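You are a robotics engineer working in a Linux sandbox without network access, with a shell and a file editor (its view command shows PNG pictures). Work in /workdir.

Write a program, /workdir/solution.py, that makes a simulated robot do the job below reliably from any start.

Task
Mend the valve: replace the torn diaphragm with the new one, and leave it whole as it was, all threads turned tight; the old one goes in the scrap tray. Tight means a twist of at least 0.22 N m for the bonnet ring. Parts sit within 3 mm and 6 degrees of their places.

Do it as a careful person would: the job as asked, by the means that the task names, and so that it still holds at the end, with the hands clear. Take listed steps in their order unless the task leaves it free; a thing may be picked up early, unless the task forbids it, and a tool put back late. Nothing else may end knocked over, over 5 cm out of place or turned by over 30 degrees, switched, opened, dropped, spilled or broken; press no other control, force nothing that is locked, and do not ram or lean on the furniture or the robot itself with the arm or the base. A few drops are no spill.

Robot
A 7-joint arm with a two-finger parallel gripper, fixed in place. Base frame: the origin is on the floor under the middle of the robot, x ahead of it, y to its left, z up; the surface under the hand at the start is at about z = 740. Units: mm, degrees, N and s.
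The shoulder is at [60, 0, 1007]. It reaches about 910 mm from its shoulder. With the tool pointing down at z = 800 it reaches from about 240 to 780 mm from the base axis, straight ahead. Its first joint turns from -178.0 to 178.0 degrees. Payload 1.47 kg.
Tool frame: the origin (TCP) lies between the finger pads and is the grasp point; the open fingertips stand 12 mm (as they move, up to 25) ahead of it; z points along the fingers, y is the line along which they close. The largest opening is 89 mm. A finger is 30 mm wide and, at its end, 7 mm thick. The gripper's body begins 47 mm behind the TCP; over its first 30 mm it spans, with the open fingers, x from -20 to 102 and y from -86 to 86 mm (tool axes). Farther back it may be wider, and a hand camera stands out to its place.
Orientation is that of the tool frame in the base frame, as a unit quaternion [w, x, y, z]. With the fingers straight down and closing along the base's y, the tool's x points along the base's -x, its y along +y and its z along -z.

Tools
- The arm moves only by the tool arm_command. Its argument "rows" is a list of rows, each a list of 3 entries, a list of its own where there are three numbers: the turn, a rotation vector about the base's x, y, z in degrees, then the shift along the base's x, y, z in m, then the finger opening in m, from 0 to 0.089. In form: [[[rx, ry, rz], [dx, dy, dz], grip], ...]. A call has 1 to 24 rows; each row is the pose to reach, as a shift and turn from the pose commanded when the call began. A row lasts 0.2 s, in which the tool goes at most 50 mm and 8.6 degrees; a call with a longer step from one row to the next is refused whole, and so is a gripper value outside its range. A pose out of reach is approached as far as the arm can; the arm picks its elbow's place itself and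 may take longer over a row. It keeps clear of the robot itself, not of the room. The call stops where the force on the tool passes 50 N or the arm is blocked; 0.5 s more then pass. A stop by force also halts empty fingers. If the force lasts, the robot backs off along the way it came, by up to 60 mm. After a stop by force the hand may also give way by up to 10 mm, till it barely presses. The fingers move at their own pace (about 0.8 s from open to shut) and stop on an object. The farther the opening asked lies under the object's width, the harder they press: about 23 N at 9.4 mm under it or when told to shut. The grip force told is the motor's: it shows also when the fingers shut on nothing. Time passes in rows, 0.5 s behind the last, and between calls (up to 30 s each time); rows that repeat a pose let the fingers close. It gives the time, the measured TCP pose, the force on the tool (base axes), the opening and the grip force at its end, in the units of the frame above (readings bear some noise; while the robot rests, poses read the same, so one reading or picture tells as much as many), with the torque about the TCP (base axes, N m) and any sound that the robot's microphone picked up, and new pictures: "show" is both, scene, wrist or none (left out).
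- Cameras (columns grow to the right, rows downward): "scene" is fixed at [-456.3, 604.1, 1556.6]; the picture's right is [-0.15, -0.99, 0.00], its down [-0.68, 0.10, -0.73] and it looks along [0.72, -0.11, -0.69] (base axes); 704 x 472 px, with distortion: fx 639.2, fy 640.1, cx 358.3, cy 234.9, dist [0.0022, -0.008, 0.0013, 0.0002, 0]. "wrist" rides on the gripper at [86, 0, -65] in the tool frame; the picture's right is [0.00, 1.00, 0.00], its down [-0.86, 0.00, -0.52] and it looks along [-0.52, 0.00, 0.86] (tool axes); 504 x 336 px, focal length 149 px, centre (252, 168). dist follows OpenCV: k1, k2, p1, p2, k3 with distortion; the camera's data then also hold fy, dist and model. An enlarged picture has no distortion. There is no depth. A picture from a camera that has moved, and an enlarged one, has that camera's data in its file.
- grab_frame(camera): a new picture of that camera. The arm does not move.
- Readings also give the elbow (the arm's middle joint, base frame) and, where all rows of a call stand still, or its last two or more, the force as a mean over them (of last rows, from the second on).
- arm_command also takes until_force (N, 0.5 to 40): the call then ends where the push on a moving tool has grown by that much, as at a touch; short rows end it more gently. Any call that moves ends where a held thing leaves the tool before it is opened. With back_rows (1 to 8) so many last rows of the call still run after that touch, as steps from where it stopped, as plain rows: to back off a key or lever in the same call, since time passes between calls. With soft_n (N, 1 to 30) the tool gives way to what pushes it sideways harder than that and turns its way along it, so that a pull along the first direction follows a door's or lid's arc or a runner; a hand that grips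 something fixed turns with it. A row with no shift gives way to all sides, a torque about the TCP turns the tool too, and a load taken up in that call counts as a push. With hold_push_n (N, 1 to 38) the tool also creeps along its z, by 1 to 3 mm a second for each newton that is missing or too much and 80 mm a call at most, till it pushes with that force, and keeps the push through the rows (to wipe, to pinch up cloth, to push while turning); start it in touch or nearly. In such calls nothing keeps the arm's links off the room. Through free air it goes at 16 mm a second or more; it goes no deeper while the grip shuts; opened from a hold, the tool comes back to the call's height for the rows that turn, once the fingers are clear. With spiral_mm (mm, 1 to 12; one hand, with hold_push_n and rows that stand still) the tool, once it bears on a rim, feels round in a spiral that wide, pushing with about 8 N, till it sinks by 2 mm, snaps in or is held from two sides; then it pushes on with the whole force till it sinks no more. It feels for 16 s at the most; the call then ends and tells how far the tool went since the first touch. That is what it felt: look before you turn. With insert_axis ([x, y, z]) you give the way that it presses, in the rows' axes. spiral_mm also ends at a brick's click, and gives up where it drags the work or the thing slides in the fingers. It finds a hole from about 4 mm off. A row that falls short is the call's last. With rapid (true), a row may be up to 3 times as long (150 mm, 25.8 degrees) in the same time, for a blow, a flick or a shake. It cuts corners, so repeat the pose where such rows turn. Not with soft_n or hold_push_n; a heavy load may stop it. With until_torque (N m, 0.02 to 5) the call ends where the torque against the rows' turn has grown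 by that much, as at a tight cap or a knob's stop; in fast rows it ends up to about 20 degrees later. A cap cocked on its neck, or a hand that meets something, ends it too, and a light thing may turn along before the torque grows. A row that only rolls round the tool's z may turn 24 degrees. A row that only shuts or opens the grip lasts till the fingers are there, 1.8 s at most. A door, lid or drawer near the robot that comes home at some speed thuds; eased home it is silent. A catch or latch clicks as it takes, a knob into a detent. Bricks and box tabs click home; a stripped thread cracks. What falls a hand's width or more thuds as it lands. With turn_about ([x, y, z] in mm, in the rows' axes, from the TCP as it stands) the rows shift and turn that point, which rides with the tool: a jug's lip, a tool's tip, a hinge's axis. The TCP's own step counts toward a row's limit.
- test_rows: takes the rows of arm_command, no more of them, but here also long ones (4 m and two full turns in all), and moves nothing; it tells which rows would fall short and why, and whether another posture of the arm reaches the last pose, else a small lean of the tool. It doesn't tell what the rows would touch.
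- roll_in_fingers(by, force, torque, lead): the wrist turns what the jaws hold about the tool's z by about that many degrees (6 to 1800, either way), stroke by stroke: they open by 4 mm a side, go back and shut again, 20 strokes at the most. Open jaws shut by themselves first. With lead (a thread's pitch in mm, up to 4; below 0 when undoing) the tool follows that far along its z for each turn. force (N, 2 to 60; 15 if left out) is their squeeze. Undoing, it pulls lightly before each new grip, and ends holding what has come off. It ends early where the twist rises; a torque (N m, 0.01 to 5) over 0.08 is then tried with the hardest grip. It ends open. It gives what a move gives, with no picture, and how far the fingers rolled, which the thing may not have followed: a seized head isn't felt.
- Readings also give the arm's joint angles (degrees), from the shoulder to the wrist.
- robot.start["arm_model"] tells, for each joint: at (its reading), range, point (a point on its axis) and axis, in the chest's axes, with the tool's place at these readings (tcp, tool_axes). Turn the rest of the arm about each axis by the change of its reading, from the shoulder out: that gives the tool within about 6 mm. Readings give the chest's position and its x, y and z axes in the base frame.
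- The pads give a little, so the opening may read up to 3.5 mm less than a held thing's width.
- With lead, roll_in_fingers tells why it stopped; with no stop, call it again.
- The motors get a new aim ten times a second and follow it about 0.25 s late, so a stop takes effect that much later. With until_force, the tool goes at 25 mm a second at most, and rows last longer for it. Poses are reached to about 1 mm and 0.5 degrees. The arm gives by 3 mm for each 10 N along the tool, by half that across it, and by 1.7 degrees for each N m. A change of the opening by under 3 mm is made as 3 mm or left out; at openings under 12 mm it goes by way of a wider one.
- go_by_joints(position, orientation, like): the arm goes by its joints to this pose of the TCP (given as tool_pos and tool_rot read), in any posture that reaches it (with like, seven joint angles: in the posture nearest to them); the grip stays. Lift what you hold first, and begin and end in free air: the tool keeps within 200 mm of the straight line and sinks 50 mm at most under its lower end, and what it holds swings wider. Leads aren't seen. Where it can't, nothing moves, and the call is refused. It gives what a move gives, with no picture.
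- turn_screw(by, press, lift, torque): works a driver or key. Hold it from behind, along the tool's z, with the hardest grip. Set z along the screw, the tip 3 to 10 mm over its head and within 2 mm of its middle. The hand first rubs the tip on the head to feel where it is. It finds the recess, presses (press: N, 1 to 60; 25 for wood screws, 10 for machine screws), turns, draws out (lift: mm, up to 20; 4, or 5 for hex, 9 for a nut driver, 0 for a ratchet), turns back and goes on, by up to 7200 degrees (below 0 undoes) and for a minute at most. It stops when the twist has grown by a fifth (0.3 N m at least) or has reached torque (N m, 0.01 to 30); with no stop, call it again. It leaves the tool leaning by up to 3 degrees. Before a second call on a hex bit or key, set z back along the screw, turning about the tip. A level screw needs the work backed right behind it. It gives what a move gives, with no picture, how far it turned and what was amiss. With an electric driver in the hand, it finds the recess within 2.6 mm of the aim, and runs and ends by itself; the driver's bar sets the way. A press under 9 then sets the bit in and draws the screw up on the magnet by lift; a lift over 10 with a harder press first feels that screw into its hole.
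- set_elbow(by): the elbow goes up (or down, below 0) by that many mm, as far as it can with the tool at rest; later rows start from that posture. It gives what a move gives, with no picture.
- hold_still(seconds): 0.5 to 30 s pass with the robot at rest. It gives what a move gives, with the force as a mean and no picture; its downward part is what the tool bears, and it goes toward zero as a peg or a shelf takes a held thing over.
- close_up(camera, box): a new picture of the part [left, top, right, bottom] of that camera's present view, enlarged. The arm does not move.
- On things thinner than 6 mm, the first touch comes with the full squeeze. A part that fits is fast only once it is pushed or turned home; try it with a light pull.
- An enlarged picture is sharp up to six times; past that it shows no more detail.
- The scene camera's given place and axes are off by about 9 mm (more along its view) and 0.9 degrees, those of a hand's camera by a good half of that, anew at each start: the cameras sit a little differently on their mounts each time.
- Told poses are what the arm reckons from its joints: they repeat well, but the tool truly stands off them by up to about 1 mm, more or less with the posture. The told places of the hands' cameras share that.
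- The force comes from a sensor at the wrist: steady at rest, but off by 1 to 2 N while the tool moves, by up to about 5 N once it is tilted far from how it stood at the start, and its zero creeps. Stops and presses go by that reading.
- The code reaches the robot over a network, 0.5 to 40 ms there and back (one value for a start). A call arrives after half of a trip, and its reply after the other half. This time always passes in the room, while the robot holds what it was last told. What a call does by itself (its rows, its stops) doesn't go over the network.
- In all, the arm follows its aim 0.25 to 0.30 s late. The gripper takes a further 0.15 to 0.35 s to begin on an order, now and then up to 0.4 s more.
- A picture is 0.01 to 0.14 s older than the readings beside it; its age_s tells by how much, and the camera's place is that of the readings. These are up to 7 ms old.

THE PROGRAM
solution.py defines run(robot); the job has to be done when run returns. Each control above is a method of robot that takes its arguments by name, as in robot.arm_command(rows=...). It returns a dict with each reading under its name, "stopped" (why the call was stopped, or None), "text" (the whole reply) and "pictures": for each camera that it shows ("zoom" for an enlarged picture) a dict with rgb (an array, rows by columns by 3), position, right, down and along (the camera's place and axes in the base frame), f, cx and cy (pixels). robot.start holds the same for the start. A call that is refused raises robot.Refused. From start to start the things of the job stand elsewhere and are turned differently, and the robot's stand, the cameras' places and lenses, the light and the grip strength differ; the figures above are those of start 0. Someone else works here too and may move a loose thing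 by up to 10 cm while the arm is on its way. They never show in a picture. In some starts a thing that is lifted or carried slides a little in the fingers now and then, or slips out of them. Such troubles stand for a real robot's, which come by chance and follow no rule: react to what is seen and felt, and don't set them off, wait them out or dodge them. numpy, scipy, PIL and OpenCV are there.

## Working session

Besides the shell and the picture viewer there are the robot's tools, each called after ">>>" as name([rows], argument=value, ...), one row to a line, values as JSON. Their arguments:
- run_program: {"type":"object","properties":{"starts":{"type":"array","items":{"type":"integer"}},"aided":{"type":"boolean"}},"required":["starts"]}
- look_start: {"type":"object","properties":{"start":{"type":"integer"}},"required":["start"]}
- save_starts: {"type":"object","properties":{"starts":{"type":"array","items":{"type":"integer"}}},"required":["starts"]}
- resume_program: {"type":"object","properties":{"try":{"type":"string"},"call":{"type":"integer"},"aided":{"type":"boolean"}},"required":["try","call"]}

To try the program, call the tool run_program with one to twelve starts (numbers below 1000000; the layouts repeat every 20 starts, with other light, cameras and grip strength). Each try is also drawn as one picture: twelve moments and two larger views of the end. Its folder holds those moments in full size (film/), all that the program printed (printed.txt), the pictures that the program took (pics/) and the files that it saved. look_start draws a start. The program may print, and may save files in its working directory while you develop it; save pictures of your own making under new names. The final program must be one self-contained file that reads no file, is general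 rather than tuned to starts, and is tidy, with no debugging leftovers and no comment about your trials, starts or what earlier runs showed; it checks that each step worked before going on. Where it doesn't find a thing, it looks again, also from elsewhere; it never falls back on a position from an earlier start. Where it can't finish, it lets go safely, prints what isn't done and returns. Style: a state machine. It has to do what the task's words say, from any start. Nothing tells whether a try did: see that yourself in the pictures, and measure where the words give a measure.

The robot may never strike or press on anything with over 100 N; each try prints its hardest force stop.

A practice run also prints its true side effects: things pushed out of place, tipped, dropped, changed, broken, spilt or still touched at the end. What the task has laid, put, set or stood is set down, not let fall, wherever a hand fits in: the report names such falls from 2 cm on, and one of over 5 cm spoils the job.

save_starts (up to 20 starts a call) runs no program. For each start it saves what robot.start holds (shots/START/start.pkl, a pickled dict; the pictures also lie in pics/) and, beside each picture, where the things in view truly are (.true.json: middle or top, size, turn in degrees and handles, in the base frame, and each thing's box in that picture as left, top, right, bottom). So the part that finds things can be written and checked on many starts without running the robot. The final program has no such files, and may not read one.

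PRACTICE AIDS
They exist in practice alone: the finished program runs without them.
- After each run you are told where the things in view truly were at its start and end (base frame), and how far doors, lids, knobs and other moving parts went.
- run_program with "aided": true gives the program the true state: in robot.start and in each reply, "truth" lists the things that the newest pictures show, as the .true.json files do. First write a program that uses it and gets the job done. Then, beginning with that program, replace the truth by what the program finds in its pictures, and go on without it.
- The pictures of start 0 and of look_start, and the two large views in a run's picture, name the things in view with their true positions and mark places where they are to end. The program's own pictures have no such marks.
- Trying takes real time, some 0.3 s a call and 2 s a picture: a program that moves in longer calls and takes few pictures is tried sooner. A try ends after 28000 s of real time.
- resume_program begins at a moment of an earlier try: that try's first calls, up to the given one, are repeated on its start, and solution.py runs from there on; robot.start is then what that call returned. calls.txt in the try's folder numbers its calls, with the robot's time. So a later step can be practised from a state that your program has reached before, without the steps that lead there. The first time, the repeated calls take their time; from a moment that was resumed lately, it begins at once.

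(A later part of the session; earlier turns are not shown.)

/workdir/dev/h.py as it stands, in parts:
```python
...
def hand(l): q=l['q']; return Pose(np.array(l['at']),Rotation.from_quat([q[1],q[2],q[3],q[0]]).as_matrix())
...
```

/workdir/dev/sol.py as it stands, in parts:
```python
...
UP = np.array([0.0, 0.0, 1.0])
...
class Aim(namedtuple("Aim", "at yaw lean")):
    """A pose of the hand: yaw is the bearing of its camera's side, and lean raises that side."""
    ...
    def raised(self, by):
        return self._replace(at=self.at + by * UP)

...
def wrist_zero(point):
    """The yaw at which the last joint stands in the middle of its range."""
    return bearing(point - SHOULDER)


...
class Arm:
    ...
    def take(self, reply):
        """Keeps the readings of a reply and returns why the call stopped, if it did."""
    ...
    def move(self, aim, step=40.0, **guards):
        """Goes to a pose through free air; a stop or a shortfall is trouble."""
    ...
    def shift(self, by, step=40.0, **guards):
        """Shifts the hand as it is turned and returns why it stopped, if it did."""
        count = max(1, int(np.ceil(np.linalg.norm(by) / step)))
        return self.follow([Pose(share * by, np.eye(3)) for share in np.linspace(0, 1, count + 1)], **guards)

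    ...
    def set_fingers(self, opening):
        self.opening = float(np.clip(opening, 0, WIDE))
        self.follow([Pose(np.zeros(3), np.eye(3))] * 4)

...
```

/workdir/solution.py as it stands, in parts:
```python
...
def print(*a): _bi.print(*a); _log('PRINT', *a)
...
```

```bash
cd /workdir; awk '/STATE insert bonnet ->/{f=1} f' runs/014_start3/trace.txt | cut -c1-260 | head -90
```

```text
STATE insert bonnet -> valve tries 0 call 314
  315 t440 arm_ 5x[0.0, 0.0, 78.4]  at[330.7, 317.6, 877.9] F[0.4, -0.3, 0.0] T[0.03, 0.06, -0.01] g42.8 j7 -132.6   
  316 t443 arm_ 9x[-110.8, 184.4, -0.5]  at[219.9, 501.7, 877.0] F[0.3, -0.3, -0.2] T[0.04, 0.04, 0.0] g42.8 j7 -103.5   
  317 t444 arm_ 2x[0.0, 0.3, -11.5]  at[220.2, 501.7, 865.7] F[0.2, 0.0, -0.1] T[0.0, 0.04, 0.0] g42.8 j7 -103.3   
  318 look
   see_grasp True grasp [-0.18 -0.31 29.98] pitch 0.3 foot [220.1 501.3 835.7] q 0.46 TRUE [219.0, 502.0, 856.0] tilt 0 yaw -28.0 cpu 0.6
  319 t446 arm_ 4x[-0.5, 0.6, -10.7] {'until_force': 4} at[219.4, 502.9, 855.4] F[0.4, -0.2, 0.0] T[0.02, 0.06, 0.0] g42.8 j7 -102.1   
  320 t446 arm_ 2x[0.3, -0.6, -1.4]  at[219.8, 501.8, 854.3] F[0.1, -0.2, 0.2] T[0.02, 0.02, 0.0] g42.8 j7 -102.4   
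  321 t447 arm_ 1x[-0.1, 0.5, -0.3]  at[220.0, 501.8, 854.1] F[0.3, -0.3, 0.0] T[0.04, 0.04, 0.0] g42.8 j7 -102.4   
  322 t448 arm_ 1x[-0.3, 0.4, -0.1]  at[219.3, 503.5, 853.0] F[0.4, -0.2, -0.3] T[0.02, 0.06, 0.0] g42.8 j7 -102.2   
  323 t449 arm_ 1x[0.3, -0.9, 0.3]  at[219.9, 501.8, 853.9] F[0.4, -0.1, 0.0] T[0.0, 0.06, -0.01] g42.8 j7 -102.4   
  324 t449 arm_ 1x[0.2, 0.8, 0.0]  at[220.2, 503.0, 853.9] F[0.2, -0.3, -0.1] T[0.03, 0.03, 0.0] g42.8 j7 -102.4   
  325 t450 arm_ 1x[-0.8, -0.5, 0.0]  at[218.9, 502.1, 853.9] F[0.4, -0.3, -0.1] T[0.04, 0.06, 0.0] g42.8 j7 -102.3   
  326 t451 arm_ 1x[0.9, -0.2, 0.0]  at[219.8, 501.6, 853.6] F[0.3, -0.2, -0.1] T[0.02, 0.06, -0.01] g42.8 j7 -102.4   
  327 t452 arm_ 1x[-0.4, 0.8, 0.1]  at[220.5, 502.9, 853.6] F[0.4, -0.4, -0.2] T[0.04, 0.05, 0.0] g42.8 j7 -102.4   
  328 t452 arm_ 1x[-0.2, -0.8, 0.0]  at[219.8, 501.8, 853.7] F[0.4, -0.3, -0.1] T[0.04, 0.06, 0.0] g42.8 j7 -102.4   
  329 t453 arm_ 1x[0.6, 0.5, 0.0]  at[220.5, 502.7, 853.6] F[0.5, -0.1, -0.2] T[0.02, 0.07, 0.0] g42.8 j7 -102.4   
  330 t454 arm_ 1x[-0.9, 0.1, 0.0]  at[218.9, 502.1, 853.6] F[0.5, -0.3, -0.2] T[0.04, 0.06, 0.0] g42.8 j7 -102.2   
  331 t455 arm_ 1x[0.6, -0.6, 0.0]  at[220.1, 501.8, 853.5] F[0.4, -0.2, -0.1] T[0.02, 0.05, 0.0] g42.8 j7 -102.4   
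  332 t456 arm_ 1x[0.0, 0.8, 0.0]  at[220.3, 502.8, 853.4] F[0.4, -0.2, -0.1] T[0.02, 0.06, 0.0] g42.8 j7 -102.3   
  333 t458 arm_ 12x[0.0, 0.0, -6.0] {'until_force': 1.5} at[220.2, 502.8, 849.7] F[0.3, -0.2, 0.1] T[0.02, 0.05, 0.0] g42.8 j7 -102.1  stopped in row 11: the force on the tool changed by as much as was asked; the commanded po 
  334 t459 arm_ 2x[0.0, 0.0, 8.3]  at[220.0, 502.6, 858.6] F[0.3, -0.1, 0.1] T[0.01, 0.04, -0.01] g42.8 j7 -102.7   
  335 look
   see_grasp True grasp [-6.300e-01 -2.000e-02  2.995e+01] pitch 0.3 foot [220.4 502.9 828.7] q 0.49 TRUE [219.0, 503.0, 849.0] tilt 0 yaw -28.0 cpu 0.5
  336 t461 arm_ 2x[-0.0, -0.6, -3.7] {'until_force': 4} at[219.8, 501.9, 854.4] F[0.3, -0.2, -0.1] T[0.02, 0.04, 0.0] g42.8 j7 -102.1   
  337 t462 arm_ 2x[0.2, 0.1, -0.5]  at[219.8, 502.0, 854.5] F[0.3, -0.2, 0.0] T[0.03, 0.04, 0.0] g42.8 j7 -102.1   
  338 t464 arm_ 12x[0.0, 0.0, -6.0] {'until_force': 1.5} at[219.8, 502.0, 848.6] F[0.4, -0.3, 0.1] T[0.02, 0.04, -0.01] g42.8 j7 -101.8   
  339 t468 arm_ 14x[0.0, 0.0, -9.7] {'until_force': 2} at[220.1, 502.4, 841.4] F[0.5, -0.4, 0.8] T[0.03, 0.07, 0.0] g42.8 j7 -101.3  stopped in row 13: the force on the tool changed by as much as was asked; the commanded po 
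  340 t469 arm_ 3x[0.0, 0.0, 0.0]  at[220.1, 502.4, 841.4] F[0.5, -0.3, 0.2] T[0.04, 0.07, 0.0] g60.8 j7 -101.3   
  341 t470 arm_ 3x[0.0, 0.0, 55.6]  at[220.2, 501.5, 897.3] F[0.7, -0.4, 0.2] T[0.04, 0.09, -0.01] g60.8 j7 -104.8   
  342 t471 hold  {'seconds': 0.5} at[219.9, 501.8, 897.3] F[0.3, -0.1, 0.1] T[0.0, 0.04, -0.01] g60.8 j7 -104.8   
STATE check_seated bonnet -> valve tries 0 call 342
  343 look
   see_in_valve q 0.63 at [219.8 502.5 812.3] tilt 0.1 TRUE [219.0, 502.0, 832.0] tilt 0 yaw -27.0 cpu 0.2
   see_seat [219.82 501.98 812.  ] q 0.53 TRUE [219.0, 502.0, 832.0] tilt 0 yaw -27.0 cpu 0.1
STATE next_step bonnet -> valve tries 0 call 343
STATE locate bonnet ring -> valve tries 0 call 343
  344 t474 arm_ 7x[14.8, -152.6, -9.0]  at[235.1, 349.8, 888.6] F[0.3, -0.3, 0.3] T[0.04, 0.04, -0.01] g74.8 j7 -145.8   
  345 look
   see_standing q 0.83 at [234.9 349.5 740. ] tilt 0.0 TRUE [235.0, 349.0, 751.0] tilt 0 yaw 137.0 cpu 0.2
  346 t475 arm_ 4x[-0.2, -0.3, -73.6]  at[234.8, 349.8, 814.5] F[0.5, -0.2, 0.2] T[0.02, 0.07, -0.01] g74.8 j7 -128.1   
  347 look
   see_standing q 0.82 at [235.2 349.4 740. ] tilt 0.0 TRUE [235.0, 349.0, 751.0] tilt 0 yaw 137.0 cpu 0.1
STATE grip bonnet ring -> valve tries 0 call 347
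  348 t477 arm_ 2x[0.4, -0.4, 0.0]  at[234.8, 349.7, 814.5] F[0.6, -0.2, 0.2] T[0.02, 0.08, -0.01] g74.8 j7 -128.2   
  349 t479 arm_ 6x[0.4, -0.3, -46.4] {'until_force': 6} at[235.4, 348.6, 768.5] F[0.5, -0.3, 0.2] T[0.03, 0.07, 0.0] g74.8 j7 -110.5   
  350 t480 arm_ 2x[-0.2, 0.8, -0.4]  at[235.7, 349.3, 767.5] F[0.6, -0.3, 0.3] T[0.03, 0.09, 0.0] g74.8 j7 -110.0   
  351 t481 arm_ 1x[-0.5, 0.1, 0.6]  at[234.6, 349.6, 768.5] F[0.5, -0.2, 0.3] T[0.02, 0.07, 0.0] g74.8 j7 -110.2   
  352 t482 arm_ 1x[0.2, 0.0, -0.2]  at[234.6, 349.7, 768.5] F[0.5, -0.2, 0.3] T[0.02, 0.07, 0.0] g74.8 j7 -110.2   
  353 t482 arm_ 1x[0.3, -0.6, -0.1]  at[235.7, 349.1, 768.4] F[0.6, -0.1, 0.3] T[0.01, 0.1, -0.01] g74.8 j7 -110.3   
  354 t483 arm_ 1x[0.1, 0.7, -0.1]  at[235.6, 349.2, 768.4] F[0.6, -0.1, 0.2] T[0.0, 0.08, -0.01] g74.8 j7 -110.3   
  355 t484 arm_ 1x[-0.7, -0.3, -0.1]  at[234.6, 349.7, 767.5] F[0.6, -0.1, 0.3] T[0.0, 0.09, -0.01] g74.8 j7 -109.9   
  356 t485 arm_ 1x[0.8, -0.3, 0.1]  at[235.6, 349.5, 768.4] F[0.5, 0.0, 0.3] T[-0.01, 0.07, -0.01] g74.8 j7 -110.3   
  357 t486 arm_ 1x[0.0, 0.0, -3.3] {'until_force': 4} at[235.9, 349.1, 764.9] F[0.5, -0.1, 0.2] T[0.01, 0.07, 0.0] g74.8 j7 -109.3   
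  358 t487 arm_ 3x[0.0, 0.0, 0.0]  at[235.9, 349.1, 765.0] F[0.5, -0.1, 0.5] T[-0.01, 0.07, 0.0] g57.1 j7 -109.3   
STATE lift bonnet ring -> valve tries 0 call 358
  359 t488 arm_ 3x[0.0, 0.0, 30.0]  at[235.1, 349.3, 795.1] F[0.7, -0.2, -0.1] T[0.03, 0.11, -0.01] g57.1 j7 -118.0   
STATE insert bonnet ring -> valve tries 0 call 359
  360 t490 arm_ 5x[0.0, 0.0, 96.1]  at[235.2, 349.0, 891.1] F[0.3, -0.2, -0.1] T[0.02, 0.04, 0.0] g56.8 j7 -147.5   
  361 t492 arm_ 7x[-14.8, 153.1, 0.1]  at[221.1, 502.4, 890.7] F[0.6, -0.3, 0.2] T[0.04, 0.09, -0.01] g56.8 j7 -102.4   
  362 t493 arm_ 2x[-0.7, -0.3, -8.8]  at[219.9, 502.0, 882.4] F[0.5, -0.3, 0.3] T[0.04, 0.08, 0.0] g56.8 j7 -102.2   
  363 look
   see_grasp False grasp [ 0.73 -0.08 22.01] pitch -0.1 foot [219.2 501.9 860.4] q 0.64 TRUE [218.0, 502.0, 871.0] tilt 0 yaw 138.0 cpu 0.5
STATE park bonnet ring -> valve tries 1 call 363
  364 t494 arm_ 2x[0.0, 0.0, 5.9]  at[219.7, 501.6, 888.3] F[0.6, -0.3, 0.0] T[0.05, 0.08, -0.01] g56.8 j7 -102.6   
  365 t496 arm_ 7x[16.6, -151.6, 0.0]  at[236.5, 350.5, 888.2] F[0.5, -0.4, -0.1] T[0.05, 0.07, -0.01] g56.8 j7 -111.3   
  366 t498 arm_ 6x[-0.2, -0.5, -110.2]  at[236.5, 350.1, 777.7] F[0.6, -0.2, 0.0] T[0.02, 0.1, 0.0] g56.8 j7 -110.0   
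  367 look
   see_grasp False grasp [ 0.7  -0.06 22.45] pitch -0.1 foot [235.9 349.9 755.2] q 0.74 TRUE [235.0, 350.0, 766.0] tilt 0 yaw 138.0 cpu 0.5
  368 t500 arm_ 4x[-0.2, -0.1, -10.2] {'until_force': 3} at[236.4, 349.2, 767.7] F[0.4, -0.2, 0.1] T[0.03, 0.07, -0.01] g56.8 j7 -107.7   
  369 t502 arm_ 10x[0.0, 0.0, -10.0] {'until_force': 2} at[236.0, 349.6, 761.6] F[0.2, -0.1, 1.1] T[0.02, 0.11, 0.01] g56.8 j7 -106.2  stopped in row 8: the force on the tool changed by as much as was asked; the commanded pos 
  370 t504 arm_ 3x[0.0, 0.0, 0.0]  at[236.1, 349.6, 761.6] F[0.6, -0.1, 0.2] T[0.01, 0.09, 0.0] g75.3 j7 -106.2   
  371 t505 arm_ 3x[0.0, 0.0, 44.6]  at[235.9, 349.2, 805.4] F[0.1, 0.1, -0.2] T[-0.03, 0.02, 0.0] g75.3 j7 -118.7   
  372 t506 hold  {'seconds': 0.5} at[236.5, 349.4, 805.8] F[0.5, -0.2, 0.1] T[0.02, 0.07, -0.01] g75.3 j7 -118.7   
STATE check_standing bonnet ring -> valve tries 1 call 372
  373 look
   see_standing q 0.79 at [235.2 349.4 740. ] tilt 0.0 TRUE [235.0, 349.0, 751.0] tilt 0 yaw 138.0 cpu 0.1
STATE locate bonnet ring -> valve tries 1 call 373
  374 t508 arm_ 5x[-1.3, 0.0, 82.5]  at[235.3, 349.8, 889.3] F[0.5, -0.2, -0.1] T[0.02, 0.07, -0.01] g75.3 j7 -111.1   
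  375 look
   see_standing q 0.82 at [235.2 349.6 740. ] tilt 0.0 TRUE [235.0, 349.0, 751.0] tilt 0 yaw 138.0 cpu 0.2
  376 t510 arm_ 4x[-0.1, -0.2, -74.3]  at[235.0, 349.5, 814.1] F[0.9, -0.3, 0.1] T[0.02, 0.13, 0.0] g75.3 j7 -121.2   
  377 look
   see_standing q 0.79 at [235.2 349.3 740. ] tilt 0.0 TRUE [235.0, 349.0, 751.0] tilt 0 yaw 138.0 cpu 0.1
STATE grip bonnet ring -> valve tries 1 call 377
  378 t511 arm_ 2x[0.2, -0.2, 0.0]  at[234.9, 349.5, 814.1] F[0.6, -0.2, 0.3] T[0.02, 0.09, -0.01] g75.3 j7 -121.2   
  379 t513 arm_ 6x[0.3, -0.2, -46.0] {'until_force': 6} at[235.5, 349.2, 768.3] F[0.4, -0.2, 0.2] T[0.02, 0.06, 0.0] g75.3 j7 -107.8   
  380 t514 arm_ 2x[-0.3, 0.1, -0.2]  at[235.6, 349.2, 768.3] F[0.5, -0.1, 0.2] T[0.01, 0.07, -0.01] g75.3 j7 -107.6   
  381 t515 arm_ 1x[-0.4, 0.1, -0.2]  at[234.2, 348.9, 768.2] F[0.4, -0.2, 0.2] T[0.02, 0.06, -0.01] g75.3 j7 -107.5   
  382 t516 arm_ 1x[0.4, 0.4, -0.1]  at[234.8, 349.9, 768.2] F[0.3, -0.2, 0.3] T[0.02, 0.05, 0.0] g75.3 j7 -107.4   
```

```bash
cd /workdir; for r in 0 2 12; do echo == $r; awk '/STATE insert bonnet ring/{f=1} f' runs/014_start$r/trace.txt | grep -E "until|roll|see_" | cut -c1-250; done
```

```text
== 0
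   see_grasp True grasp [-0.2  -0.03 24.78] pitch 0.5 foot [219.1 502.  857. ] q 0.68 TRUE [220.0, 502.0, 867.0] tilt 0 yaw 137.0 cpu 0.6
  299 t426 arm_ 8x[-0.3, 0.2, -34.0] {'until_force': 4} at[218.5, 502.3, 847.6] F[0.1, -0.1, 0.3] T[0.01, 0.02, -0.02] g57.3 j7 -103.4   
  313 t440 arm_ 12x[0.0, 0.0, -6.0] {'until_force': 1.5} at[219.4, 502.6, 841.3] F[-0.3, 0.1, 0.2] T[-0.03, -0.03, -0.01] g57.3 j7 -103.0   
  314 t442 arm_ 14x[0.0, 0.0, -9.5] {'until_force': 2} at[218.7, 502.4, 835.4] F[-0.7, -0.1, 0.4] T[-0.03, -0.04, -0.01] g57.3 j7 -102.6  stopped in row 10: the force on the tool changed by as much as was asked; the commanded po 
  315 t506 roll  {'by': 1200, 'force': 20, 'lead': 3.8, 'torque': 0.35} at[219.2, 502.6, 826.4] F[-0.5, -0.2, -0.1] T[0.0, -0.06, -0.02] g71.2 j7 27.4 905.0 the twist at the wrist rose to the torque asked for 
   see_in_valve q 0.71 at [219.1 502.3 800.3] tilt 0.5 TRUE [219.0, 502.0, 810.0] tilt 0 yaw -49.0 cpu 0.2
== 2
   see_grasp True grasp [-0.14 -0.04 26.51] pitch 0.0 foot [509.4 300.5 856. ] q 0.70 TRUE [509.0, 301.0, 867.0] tilt 0 yaw 91.0 cpu 0.5
  354 t482 arm_ 8x[0.3, 0.0, -33.0] {'until_force': 4} at[509.7, 300.8, 849.8] F[0.3, 0.3, -0.2] T[-0.05, 0.04, -0.01] g57.1 j7 -101.7   
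  358 t487 arm_ 12x[0.0, 0.0, -6.0] {'until_force': 1.5} at[509.5, 300.4, 842.3] F[0.2, 0.0, -0.4] T[0.0, 0.03, 0.01] g57.1 j7 -101.1   
  359 t490 arm_ 13x[0.0, 0.0, -8.8] {'until_force': 2} at[510.1, 300.2, 835.7] F[1.5, -1.5, -0.7] T[-0.01, -0.01, -0.01] g57.1 j7 -100.7  stopped in row 11: the force on the tool changed by as much as was asked; the commanded po 
  360 t553 roll  {'by': 1200, 'force': 20, 'lead': 3.8, 'torque': 0.35} at[510.4, 299.9, 828.3] F[0.1, -0.2, -0.1] T[0.03, 0.01, -0.01] g71.6 j7 28.8 906.0 the twist at the wrist rose to the torque asked for 
   see_in_valve q 0.74 at [510.5 300.3 799.6] tilt 0.1 TRUE [510.0, 300.0, 810.0] tilt 0 yaw -93.0 cpu 0.3
== 12
   see_grasp True grasp [-0.59  0.13 25.73] pitch 0.1 foot [183.5 537.5 856.9] q 0.67 TRUE [184.0, 538.0, 868.0] tilt 0 yaw 137.0 cpu 0.5
  307 t433 arm_ 8x[0.2, -0.3, -33.9] {'until_force': 4} at[183.6, 536.9, 848.6] F[-0.1, -0.2, -0.3] T[0.03, 0.0, 0.01] g57.1 j7 -133.3   
  321 t446 arm_ 12x[0.0, 0.0, -6.0] {'until_force': 1.5} at[183.1, 537.1, 841.7] F[-0.1, -0.1, -0.1] T[0.01, 0.0, 0.01] g57.1 j7 -133.9   
  322 t449 arm_ 13x[0.0, 0.0, -9.0] {'until_force': 2} at[183.0, 537.0, 835.3] F[-0.4, -2.2, 1.0] T[-0.01, 0.01, 0.02] g57.1 j7 -133.6  stopped in row 11: the force on the tool changed by as much as was asked; the commanded po 
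  323 t514 roll  {'by': 1200, 'force': 20, 'lead': 3.8, 'torque': 0.35} at[183.8, 536.9, 832.5] F[-0.3, 0.1, 0.1] T[-0.02, -0.04, 0.01] g71.7 j7 -101.9 390.0  
  324 t575 roll  {'by': 1200, 'force': 20, 'lead': 3.8, 'torque': 0.35} at[183.6, 536.8, 829.6] F[-0.1, -0.1, -0.1] T[0.0, 0.0, 0.01] g71.7 j7 -55.3 411.0  
  325 t607 roll  {'by': 1200, 'force': 20, 'lead': 3.8, 'torque': 0.35} at[182.5, 537.2, 828.8] F[0.0, 0.0, 0.1] T[-0.01, 0.02, 0.0] g71.1 j7 -107.8 81.0 the twist at the wrist rose to the torque asked for 
   see_in_valve q 0.71 at [183.5 537.  800. ] tilt 0.7 TRUE [184.0, 537.0, 810.0] tilt 0 yaw -48.0 cpu 0.2
```

```bash
cd /workdir; awk '/STATE insert bonnet ring/{f=1} f' runs/014_start3/trace.txt | grep -E "STATE|until_force': (1.5|2)}|roll|see_(gr|in)" | cut -c1-230 | sed -n 8,62p; grep -m1 -o "stopped in row.*" runs/014_start3/trace.txt; grep CAL runs/014*/trace.txt
```

```text
STATE grip bonnet ring -> valve tries 1 call 377
STATE lift bonnet ring -> valve tries 1 call 385
STATE insert bonnet ring -> valve tries 1 call 386
   see_grasp True grasp [-4.000e-01  2.000e-02  2.547e+01] pitch -0.4 foot [220.7 502.4 857.5] q 0.64 TRUE [220.0, 502.0, 868.0] tilt 0 yaw 138.0 cpu 0.5
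  401 t537 arm_ 12x[0.0, 0.0, -6.0] {'until_force': 1.5} at[218.8, 501.8, 842.0] F[0.3, -0.2, 0.2] T[0.02, 0.04, 0.0] g56.8 j7 -144.5   
  402 t540 arm_ 14x[0.0, 0.0, -9.5] {'until_force': 2} at[219.6, 502.2, 836.0] F[1.2, 0.7, -0.2] T[0.01, 0.02, 0.0] g56.8 j7 -144.9  stopped in row 9: the force on the tool changed by as much as was asked; the commanded pos 
STATE tighten bonnet ring -> valve tries 1 call 402
  403 t542 roll  {'by': 1200, 'force': 20, 'lead': 3.8, 'torque': 0.35} at[219.6, 502.2, 836.0] F[1.8, 0.7, -0.2] T[0.0, 0.02, 0.0] g56.8 j7 -144.9 0.0 the wrist has no room to roll 
  404 t544 roll  {'by': 1200, 'force': 20, 'lead': 3.8, 'torque': 0.35} at[219.6, 502.2, 836.0] F[1.8, 0.7, -0.2] T[0.0, 0.02, 0.0] g56.8 j7 -144.9 0.0 the wrist has no room to roll 
  405 t546 roll  {'by': 1200, 'force': 20, 'lead': 3.8, 'torque': 0.35} at[219.6, 502.2, 836.0] F[1.9, 0.6, -0.2] T[0.02, 0.02, -0.01] g56.8 j7 -144.9 0.0 the wrist has no room to roll 
  406 t548 roll  {'by': 1200, 'force': 20, 'lead': 3.8, 'torque': 0.35} at[219.6, 502.2, 836.0] F[1.9, 0.7, -0.1] T[0.0, 0.02, 0.0] g56.8 j7 -144.9 0.0 the wrist has no room to roll 
   see_in_valve q 0.69 at [219.6 502.1 810.8] tilt 0.4 TRUE [219.0, 502.0, 821.0] tilt 0 yaw 138.0 cpu 1.8
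STATE recover bonnet ring -> valve tries 2 call 410
STATE locate bonnet ring -> valve tries 2 call 413
   see_in_valve q 0.70 at [219.8 502.2 810.1] tilt 0.2 TRUE [219.0, 502.0, 821.0] tilt 0 yaw 138.0 cpu 2.0
STATE grip bonnet ring -> valve tries 2 call 415
STATE unscrew bonnet ring -> valve tries 2 call 421
  422 t570 roll  {'by': -1200, 'force': 50, 'lead': -3.8} at[220.4, 502.2, 835.7] F[1.1, -0.5, 0.2] T[-0.04, 0.06, -0.03] g56.8 j7 -145.1 0.0 the wrist has no room to roll 
STATE lift bonnet ring -> valve tries 2 call 422
STATE insert bonnet ring -> valve tries 2 call 423
   see_grasp True grasp [ 0.53 -0.19 25.27] pitch -0.3 foot [219.8 502.  856.7] q 0.65 TRUE [219.0, 502.0, 867.0] tilt 0 yaw 138.0 cpu 0.5
  437 t586 arm_ 12x[0.0, 0.0, -6.0] {'until_force': 1.5} at[220.7, 502.5, 841.7] F[0.4, -0.2, 0.0] T[0.03, 0.05, -0.01] g56.8 j7 -144.9   
  438 t588 arm_ 14x[0.0, 0.0, -9.4] {'until_force': 2} at[220.4, 502.3, 835.6] F[-0.7, -0.3, -0.2] T[-0.01, 0.02, 0.0] g56.8 j7 -145.2  stopped in row 10: the force on the tool changed by as much as was asked; the commanded po 
STATE tighten bonnet ring -> valve tries 2 call 438
  439 t590 roll  {'by': 1200, 'force': 20, 'lead': 3.8, 'torque': 0.35} at[220.4, 502.3, 835.6] F[-1.0, -0.6, -0.3] T[-0.02, 0.02, 0.0] g56.8 j7 -145.2 0.0 the wrist has no room to roll 
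  440 t592 roll  {'by': 1200, 'force': 20, 'lead': 3.8, 'torque': 0.35} at[220.4, 502.3, 835.6] F[-1.1, -0.5, -0.4] T[-0.02, 0.02, 0.0] g56.8 j7 -145.2 0.0 the wrist has no room to roll 
  441 t594 roll  {'by': 1200, 'force': 20, 'lead': 3.8, 'torque': 0.35} at[220.4, 502.3, 835.6] F[-1.0, -0.6, -0.3] T[-0.02, 0.03, 0.0] g56.8 j7 -145.2 0.0 the wrist has no room to roll 
  442 t596 roll  {'by': 1200, 'force': 20, 'lead': 3.8, 'torque': 0.35} at[220.4, 502.3, 835.6] F[-1.1, -0.6, -0.4] T[-0.04, 0.03, 0.0] g56.8 j7 -145.2 0.0 the wrist has no room to roll 
   see_in_valve q 0.70 at [219.5 502.  810.8] tilt 0.5 TRUE [219.0, 502.0, 821.0] tilt 0 yaw 138.0 cpu 1.9
STATE recover bonnet ring -> valve tries 3 call 446
STATE locate bonnet ring -> valve tries 3 call 449
   see_in_valve q 0.71 at [219.6 502.3 810.7] tilt 0.5 TRUE [219.0, 502.0, 821.0] tilt 0 yaw 138.0 cpu 1.6
STATE grip bonnet ring -> valve tries 3 call 451
STATE unscrew bonnet ring -> valve tries 3 call 468
  469 t626 roll  {'by': -1200, 'force': 60, 'lead': -3.8} at[220.1, 502.2, 835.7] F[0.4, -0.2, 0.3] T[-0.05, 0.02, -0.03] g56.8 j7 -145.0 0.0 the wrist has no room to roll 
STATE lift bonnet ring -> valve tries 3 call 469
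STATE insert bonnet ring -> valve tries 3 call 470
   see_grasp True grasp [ 0.06  0.15 25.42] pitch 0.3 foot [219.7 501.6 856.1] q 0.67 TRUE [219.0, 501.0, 866.0] tilt 0 yaw 138.0 cpu 0.5
  477 t637 arm_ 12x[0.0, 0.0, -6.0] {'until_force': 1.5} at[219.3, 502.2, 841.3] F[0.2, -0.1, 0.0] T[0.02, 0.02, -0.01] g56.8 j7 -145.4   
  478 t639 arm_ 13x[0.0, 0.0, -8.9] {'until_force': 2} at[219.9, 502.3, 835.9] F[0.3, -0.1, 0.3] T[-0.07, 0.05, -0.01] g56.8 j7 -145.7  stopped in row 10: the force on the tool changed by as much as was asked; the commanded po 
STATE tighten bonnet ring -> valve tries 3 call 478
  479 t641 roll  {'by': 1200, 'force': 20, 'lead': 3.8, 'torque': 0.35} at[219.9, 502.3, 835.9] F[0.3, 0.2, 0.1] T[-0.07, 0.05, -0.01] g56.8 j7 -145.7 0.0 the wrist has no room to roll 
  480 t643 roll  {'by': 1200, 'force': 20, 'lead': 3.8, 'torque': 0.35} at[219.9, 502.3, 835.9] F[0.4, 0.1, 0.1] T[-0.06, 0.06, 0.0] g56.8 j7 -145.7 0.0 the wrist has no room to roll 
  481 t645 roll  {'by': 1200, 'force': 20, 'lead': 3.8, 'torque': 0.35} at[219.9, 502.3, 835.9] F[0.4, 0.0, 0.1] T[-0.04, 0.05, -0.01] g56.8 j7 -145.7 0.0 the wrist has no room to roll 
  482 t647 roll  {'by': 1200, 'force': 20, 'lead': 3.8, 'torque': 0.35} at[219.9, 502.3, 835.9] F[0.3, 0.0, 0.1] T[-0.04, 0.04, 0.0] g56.8 j7 -145.7 0.0 the wrist has no room to roll 
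   see_in_valve q 0.69 at [219.5 501.9 810.7] tilt 0.4 TRUE [219.0, 502.0, 821.0] tilt 0 yaw 138.0 cpu 1.6
STATE recover bonnet ring -> valve tries 4 call 486
STATE locate bonnet ring -> valve tries 4 call 489
   see_in_valve q 0.71 at [219.4 502.  810.8] tilt 0.5 TRUE [219.0, 502.0, 821.0] tilt 0 yaw 138.0 cpu 1.8
STATE grip bonnet ring -> valve tries 4 call 491
STATE unscrew bonnet ring -> valve tries 4 call 496
  497 t668 roll  {'by': -1200, 'force': 60, 'lead': -3.8} at[219.1, 502.0, 836.4] F[0.3, -0.4, 0.5] T[0.03, 0.04, -0.01] g56.8 j7 -144.8 0.0 the wrist has no room to roll 
STATE lift bonnet ring -> valve tries 4 call 497
STATE insert bonnet ring -> valve tries 4 call 498
   see_grasp True grasp [-1.05 -0.03 25.72] pitch -0.2 foot [220.2 502.1 856. ] q 0.64 TRUE [219.0, 502.0, 866.0] tilt 0 yaw 139.0 cpu 0.5
stopped in row 8: the force on the tool changed by as much as was asked; the commanded pos 
runs/014_start0/trace.txt:   CAL [ 0.96 -1.83  8.89  0.18 -0.03 -0.04] [218.61 502.48 812.  ] [0.61 0.71] lastq 0.72
runs/014_start0/trace.txt:   CAL [ 1.   -0.79  9.    0.46 -0.06 -0.19] [218.78 502.32 812.  ] [0.59 0.72 0.7  0.63 0.68 0.61] lastq 0.61
runs/014_start12/trace.txt:   CAL [ 1.73  3.89  2.07  0.09 -0.08 -0.08] [183.65 537.3  812.  ] [0.58 0.69] lastq 0.69
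runs/014_start12/trace.txt:   CAL [ 2.35  3.25  2.11 -0.1  -0.26 -0.07] [183.66 537.3  812.  ] [0.58 0.69 0.68 0.66 0.65 0.61] lastq 0.61
runs/014_start2/trace.txt:   CAL [ 5.48 -4.09 -6.45  0.32 -0.03 -0.12] [510.34 300.35 812.  ] [0.61 0.72] lastq 0.72
runs/014_start2/trace.txt:   CAL [ 5.45 -4.37 -6.4   0.22 -0.01 -0.02] [510.45 300.31 812.  ] [0.6  0.72 0.7  0.66 0.71 0.62] lastq 0.63
runs/014_start3/trace.txt:   CAL [ 2.68 -4.29  3.85  0.03 -0.12 -0.12] [220.18 501.87 812.  ] [0.62 0.67] lastq 0.68
runs/014_start3/trace.txt:   CAL [ 3.09 -4.48  3.95 -0.01 -0.26  0.19] [220.05 501.94 812.  ] [0.62 0.67 0.64 0.62 0.65 0.59] lastq 0.6
```

```bash
cd /workdir; cat dev/sol.py > solution.py; cat >> solution.py <<'E'

def run(robot):
    a=Arm(robot)
    def say(t,o): print(t,o['joint angles'],o['elbow'],o['tool_pos'],o['stopped'])
    say('start',robot.start); print(robot.start['text'][:600])
    a.set_fingers(76); a.shift(UP*50)
    say('up',robot.hold_still(seconds=.5))
    for k in range(3):
        o=robot.set_elbow(by=150); say('elbow',o); a.take(o)
    print(o['text'][:500])
    a.move(Aim(np.array([235,349.,890]),a.aim.yaw,0)); say('park',robot.hold_still(seconds=.5))
    a.move(Aim(np.array([235,349.,790]),a.aim.yaw,0)); say('low',robot.hold_still(seconds=.5))
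    a.move(Aim(np.array([235,349.,890]),a.aim.yaw,0)); say('park',robot.hold_still(seconds=.5))
    a.move(Aim(np.array([219,502.,890]),a.aim.yaw,0)); say('valve',robot.hold_still(seconds=.5))
    o=robot.set_elbow(by=150); say('elbow',o); a.take(o)
E
grep -h -o "j7 [-0-9.]*" runs/014_start0/trace.txt | uniq | awk '{printf "%d ",$2}' | fold -w 220 | head -8
```

```text
-150 -154 -65 -65 21 108 -51 -152 -153 -141 -120 -121 -119 -120 -120 -120 -120 -120 -120 -120 -120 -120 -120 -143 -145 -147 -114 -98 -96 -95 -101 -101 -114 -108 -109 -105 -105 -106 -105 -106 -105 -106 -105 -107 -108 -133
 -114 -112 -111 -124 -124 -133 -106 -106 -104 -104 -104 -106 -106 -85 -80 -79 -79 -81 -84 -105 -105 -103 -103 -103 -105 -105 -83 -80 -80 -80 -81 -83 -105 -105 -104 -103 -103 -103 -103 -103 -103 -103 -103 -105 -105 -157 -
142 -139 -139 -143 -152 -123 -122 -122 -121 -121 -121 -121 -121 -122 -124 -107 -106 -106 -106 -106 -106 -106 -106 -106 -106 -106 -105 -107 -84 -83 -81 -82 -82 -83 -85 -107 -106 -105 -105 -105 -105 -105 -105 -105 -105 -10
5 -105 -105 -107 -107 -85 -83 -82 -80 -81 -81 -81 -81 -81 -81 -81 -81 -81 -83 -87 -107 -107 -106 -106 -106 -106 -106 -105 -107 -133 -124 -125 -111 -111 -111 -111 -111 -111 -111 -110 -118 -135 -106 -105 -104 -104 -103 -10
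3 -107 -106 -114 -100 -100 -93 -94 -93 -97 -114 -106 -106 -103 -103 -103 -103 -103 -103 -103 -103 -103 -103 -102 27 25 25 24 -131 
```

>>> resume_program(try="014_start3", call=402)

```text
start 3: the program crashed; ended at 540 s after 0 calls; force stops 0; side effects: sv ring is still touched; picture: runs/015_start3/film.png
truly, at the start (base frame, mm): new diaphragm middle [55.0, 596.0, 749.0], turned -5.0 degrees; valve bonnet middle [219.0, 502.0, 832.0], turned -45.0 degrees; bonnet ring middle [219.0, 502.0, 811.0], turned -45.0 degrees; scrap tray top [133.0, 438.0, 744.0], turned -35.0 degrees; scrap tray middle [133.0, 438.0, 750.0], turned -35.0 degrees
truly, at the end (base frame, mm): valve bonnet middle [219.0, 502.0, 832.0], turned -27.0 degrees; bonnet ring middle [219.0, 502.0, 821.0], turned 138.0 degrees; torn diaphragm middle [133.0, 441.0, 753.0], turned -45.0 degrees; scrap tray top [133.0, 438.0, 744.0], turned -35.0 degrees; scrap tray middle [133.0, 438.0, 750.0], turned -35.0 degrees; valve leaflet middle [218.0, 812.0, 873.0], turned -45.0 degrees; pickling jar leaflet middle [531.0, 503.0, 873.0], turned 135.0 degrees
Traceback (most recent call last):
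  File "solution.py", line 1109, in run
    a=Arm(robot)
  File "solution.py", line 445, in __init__
    self.lens = View(robot.start["pictures"]["wrist"], self.hand, self.width)
                     ~~~~~~~~~~~~~~~~~~~~~~~^^^^^^^^^
KeyError: 'wrist'
```

```bash
cd /workdir; python3 - <<'E'
s=open('solution.py').read()
s=s.replace("def run(robot):\n    a=Arm(robot)","def run(robot):\n    robot.start['pictures']=robot.grab_frame(camera='wrist')['pictures']\n    a=Arm(robot)")
open('solution.py','w').write(s)
E
wc -l src/*.py; tail -14 solution.py | head -4
```

```text
  355 src/a_vision.py
   37 src/b_colour.py
  133 src/c_arm.py
  581 src/d_job.py
 1106 total
    robot.start['pictures']=robot.grab_frame(camera='wrist')['pictures']
    a=Arm(robot)
    def say(t,o): print(t,o['joint angles'],o['elbow'],o['tool_pos'],o['stopped'])
    say('start',robot.start); print(robot.start['text'][:600])
```

>>> resume_program(try="014_start3", call=402)

```text
start 3: the program ran to its end; ended at 557 s after 16 calls; force stops 0; side effects: none; picture: runs/016_start3/film.png
truly, at the start (base frame, mm): new diaphragm middle [55.0, 596.0, 749.0], turned -5.0 degrees; valve bonnet middle [219.0, 502.0, 832.0], turned -45.0 degrees; bonnet ring middle [219.0, 502.0, 811.0], turned -45.0 degrees; scrap tray top [133.0, 438.0, 744.0], turned -35.0 degrees; scrap tray middle [133.0, 438.0, 750.0], turned -35.0 degrees
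truly, at the end (base frame, mm): valve bonnet middle [219.0, 502.0, 832.0], turned -27.0 degrees; bonnet ring middle [219.0, 502.0, 821.0], turned 138.0 degrees; torn diaphragm middle [133.0, 441.0, 753.0], turned -45.0 degrees; scrap tray top [133.0, 438.0, 744.0], turned -35.0 degrees; scrap tray middle [133.0, 438.0, 750.0], turned -35.0 degrees; valve leaflet middle [218.0, 812.0, 873.0], turned -45.0 degrees; pickling jar leaflet middle [531.0, 503.0, 873.0], turned 135.0 degrees
start [-57.9, -32.6, 124.7, 112.3, 33.7, 52.6, -144.9] [-1.0, 178.0, 1238.1] [219.7, 501.9, 836.3] stopped in row 9: the force on the tool changed by as much as was asked; the commanded pose now lies on the row's line, as far along as the tool got
time: 539.6
tool_pos: [219.7, 501.9, 836.3]
tool_rot: [0.002, -0.125, 0.992, 0.001]
force: [1.2, 0.7, -0.2]
torque: [0.01, 0.02, 0.0]
grip_width: 56.8
gripper_force: 27.8
joint angles: [-57.9, -32.6, 124.7, 112.3, 33.7, 52.6, -144.9]
elbow: [-1.0, 178.0, 1238.1]
joints allow a turn about the tool's z of: [0.0, -40.0]
chest position: [-0.2, -0.1, 1007.1]
chest axes: [[1.0, 0.0, 0.0], [0.0, 1.0, 0.0], [0.0, 0.0, 1.0]]
stopped in row 9: the force on the tool changed by as much as was asked; the commanded pose now lies on the row's line, as far along as the tool got
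up [-54.3, -28.0, 119.8, 110.1, 28.5, 58.2, -141.7] [2.9, 157.0, 1252.9] [219.2, 501.7, 886.1] None
elbow [-70.0, -20.1, 138.9, 110.8, 15.7, 54.8, -132.7] [44.9, 141.1, 1269.0] [219.3, 501.7, 886.0] None
elbow [-87.9, -16.6, 158.9, 111.1, 7.0, 53.5, -126.7] [74.1, 130.9, 1274.0] [219.0, 502.0, 886.1] None
elbow [-87.8, -16.6, 158.8, 111.1, 7.0, 53.5, -126.7] [74.1, 130.9, 1274.0] [219.0, 501.9, 885.9] None
time: 546.5
tool_pos: [219.0, 501.9, 885.9]
tool_rot: [0.003, -0.124, 0.992, 0.0]
force: [0.3, -0.2, 0.4]
torque: [0.02, 0.04, -0.01]
grip_width: 76.4
gripper_force: 0.0
joint angles: [-87.8, -16.6, 158.8, 111.1, 7.0, 53.5, -126.7]
elbow: [74.1, 130.9, 1274.0]
out of reach, approached as far as the arm can: row 1
chest position: [-0.2, -0.1, 1007.1]
chest axes: [[1.0, 0.0, 0.0], [0.0, 1.0, 0.0], [0.0, 0.0, 1.0]]
park [-81.0, 11.0, 145.0, 140.2, -8.5, 49.3, -124.2] [92.0, -8.9, 1303.1] [234.7, 348.9, 890.2] None
low [-83.2, -5.6, 147.2, 145.2, 5.7, 30.3, -135.0] [80.0, 75.0, 1293.9] [235.3, 349.0, 790.4] None
park [-80.1, 11.3, 143.8, 140.3, -8.3, 49.0, -124.6] [93.1, -10.1, 1303.1] [235.4, 348.6, 889.6] None
valve [-80.8, -17.5, 151.1, 110.4, 10.0, 54.8, -128.6] [63.8, 133.9, 1272.9] [218.3, 502.4, 889.9] None
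elbow [-80.8, -17.5, 151.1, 110.4, 10.0, 54.8, -128.6] [63.8, 133.9, 1272.9] [218.3, 502.5, 889.9] None
```

```bash
cd /workdir; cat dev/sol.py > solution.py; cat >> solution.py <<'E'

def run(robot):
    print([k for k in robot.start])
    robot.start['pictures']=robot.grab_frame(camera='wrist')['pictures']
    a=Arm(robot); home=a.aim
    def say(t,o): print(t,round(o['time']),o['joint angles'],o['elbow'],o['tool_pos'],o['stopped'],[l[-16:] for l in o['text'].splitlines() if 'allow' in l]); a.take(o); return o
    def h(t): return say(t,robot.hold_still(seconds=.5))
    def probe(t):
        a.move(home.raised(50)); a.move(home,step=10); a.set_fingers(44); h(t)
        say('  row',robot.arm_command(rows=[[[0,0,0],[0,0,0],.044]]))
        a.set_fingers(76); a.shift(UP*50)
    a.set_fingers(76); a.shift(UP*50)
    say('elbow',robot.set_elbow(by=300)); say('elbow',robot.set_elbow(by=300)); probe('flipped, elbow up')
    a.move(Aim(np.array([195,430.,1000]),a.aim.yaw,0)); o=h('high')
    z=wrist_zero(a.hand.at)
    say('joints',robot.go_by_joints(position=o['tool_pos'],orientation=o['tool_rot'],like=[z,0,0,110,0,70,z-a.aim.yaw]))
    probe('nominal')
    for k in range(2):
      for p in ([235,349.,890],[235,349.,790],[235,349.,890],[219,502.,890]):
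        a.move(Aim(np.array(p),a.aim.yaw,0)); h('go')
    say('elbow',robot.set_elbow(by=300))
E
```

```text
(no output)
```

>>> resume_program(try="014_start3", call=402)

```text
start 3: the program ran to its end; ended at 590 s after 39 calls; force stops 0; side effects: none; picture: runs/017_start3/film.png
truly, at the start (base frame, mm): new diaphragm middle [55.0, 596.0, 749.0], turned -5.0 degrees; valve bonnet middle [219.0, 502.0, 832.0], turned -45.0 degrees; bonnet ring middle [219.0, 502.0, 811.0], turned -45.0 degrees; scrap tray top [133.0, 438.0, 744.0], turned -35.0 degrees; scrap tray middle [133.0, 438.0, 750.0], turned -35.0 degrees
truly, at the end (base frame, mm): valve bonnet middle [219.0, 502.0, 832.0], turned -27.0 degrees; bonnet ring middle [219.0, 502.0, 821.0], turned 138.0 degrees; torn diaphragm middle [133.0, 441.0, 753.0], turned -45.0 degrees; scrap tray top [133.0, 438.0, 744.0], turned -35.0 degrees; scrap tray middle [133.0, 438.0, 750.0], turned -35.0 degrees; valve leaflet middle [218.0, 812.0, 873.0], turned -45.0 degrees; pickling jar leaflet middle [531.0, 503.0, 873.0], turned 135.0 degrees
['stopped', 'text', 'time', 'tool_pos', 'tool_rot', 'force', 'torque', 'grip_width', 'gripper_force', 'joint angles', 'elbow', "joints allow a turn about the tool's z of", 'chest position', 'chest axes', 'stopped in row 9', 'pictures', 'arm_model']
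elbow 544 [-69.9, -20.0, 138.8, 110.9, 15.9, 54.7, -133.0] [44.8, 141.1, 1268.9] [218.9, 502.0, 886.5] None []
elbow 545 [-88.6, -16.4, 159.5, 111.2, 6.8, 53.4, -126.7] [75.1, 130.9, 1274.2] [219.3, 501.8, 886.1] None []
flipped, elbow up 550 [-81.4, -22.4, 151.9, 113.6, 14.0, 47.1, -131.6] [61.0, 156.9, 1260.1] [220.1, 502.3, 836.7] None []
  row 551 [-81.5, -22.4, 151.9, 113.6, 14.0, 47.1, -131.6] [62.0, 156.9, 1260.1] [220.1, 502.3, 836.7] None [': [160.0, -50.0]']
high 556 [-70.8, 5.8, 144.7, 116.7, -3.6, 68.1, -118.9] [84.0, 21.9, 1302.9] [195.3, 429.8, 1000.1] None []
joints 560 [68.2, -4.7, 4.2, 116.7, 0.3, 68.2, -122.1] [67.1, 27.0, 1302.8] [195.6, 429.4, 1000.1] None []
nominal 566 [70.3, 19.8, 2.3, 114.0, -1.4, 45.9, -120.9] [108.0, 140.9, 1265.2] [219.5, 501.7, 836.9] None []
  row 566 [70.3, 19.8, 2.3, 114.0, -1.4, 45.9, -120.9] [108.0, 140.9, 1265.2] [219.5, 501.7, 836.9] None [': [320.0, -60.0]']
go 572 [62.8, -8.9, 0.6, 140.3, -0.1, 48.6, -131.0] [63.1, 6.0, 1305.2] [235.1, 349.7, 889.7] None []
go 574 [62.0, 4.6, 1.4, 145.5, -0.5, 29.9, -130.6] [94.1, 66.9, 1294.9] [234.5, 348.7, 790.0] None []
go 576 [60.9, -9.1, 2.2, 140.4, 0.9, 48.7, -132.0] [60.9, 6.1, 1305.0] [235.6, 348.6, 890.0] None []
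go 579 [70.6, 15.3, 2.1, 110.9, -1.0, 53.5, -121.3] [101.2, 121.1, 1276.1] [219.2, 502.8, 889.6] None []
go 582 [63.7, -8.9, -0.4, 140.1, 0.2, 49.0, -131.3] [63.0, 6.0, 1304.9] [235.1, 348.9, 890.2] None []
go 584 [63.0, 4.5, 0.5, 145.5, -0.6, 30.0, -130.5] [94.1, 67.0, 1295.0] [234.7, 348.5, 790.4] None []
go 586 [62.1, -8.9, 1.1, 140.2, 0.5, 48.9, -131.5] [62.0, 5.9, 1305.0] [235.3, 349.0, 890.1] None []
go 589 [70.7, 15.3, 2.0, 110.9, -1.1, 53.6, -121.0] [99.9, 121.0, 1276.0] [218.7, 502.2, 889.5] None []
elbow 590 [70.7, 15.3, 2.0, 110.9, -1.1, 53.7, -121.0] [99.9, 121.0, 1276.0] [218.7, 502.2, 889.4] None []
```

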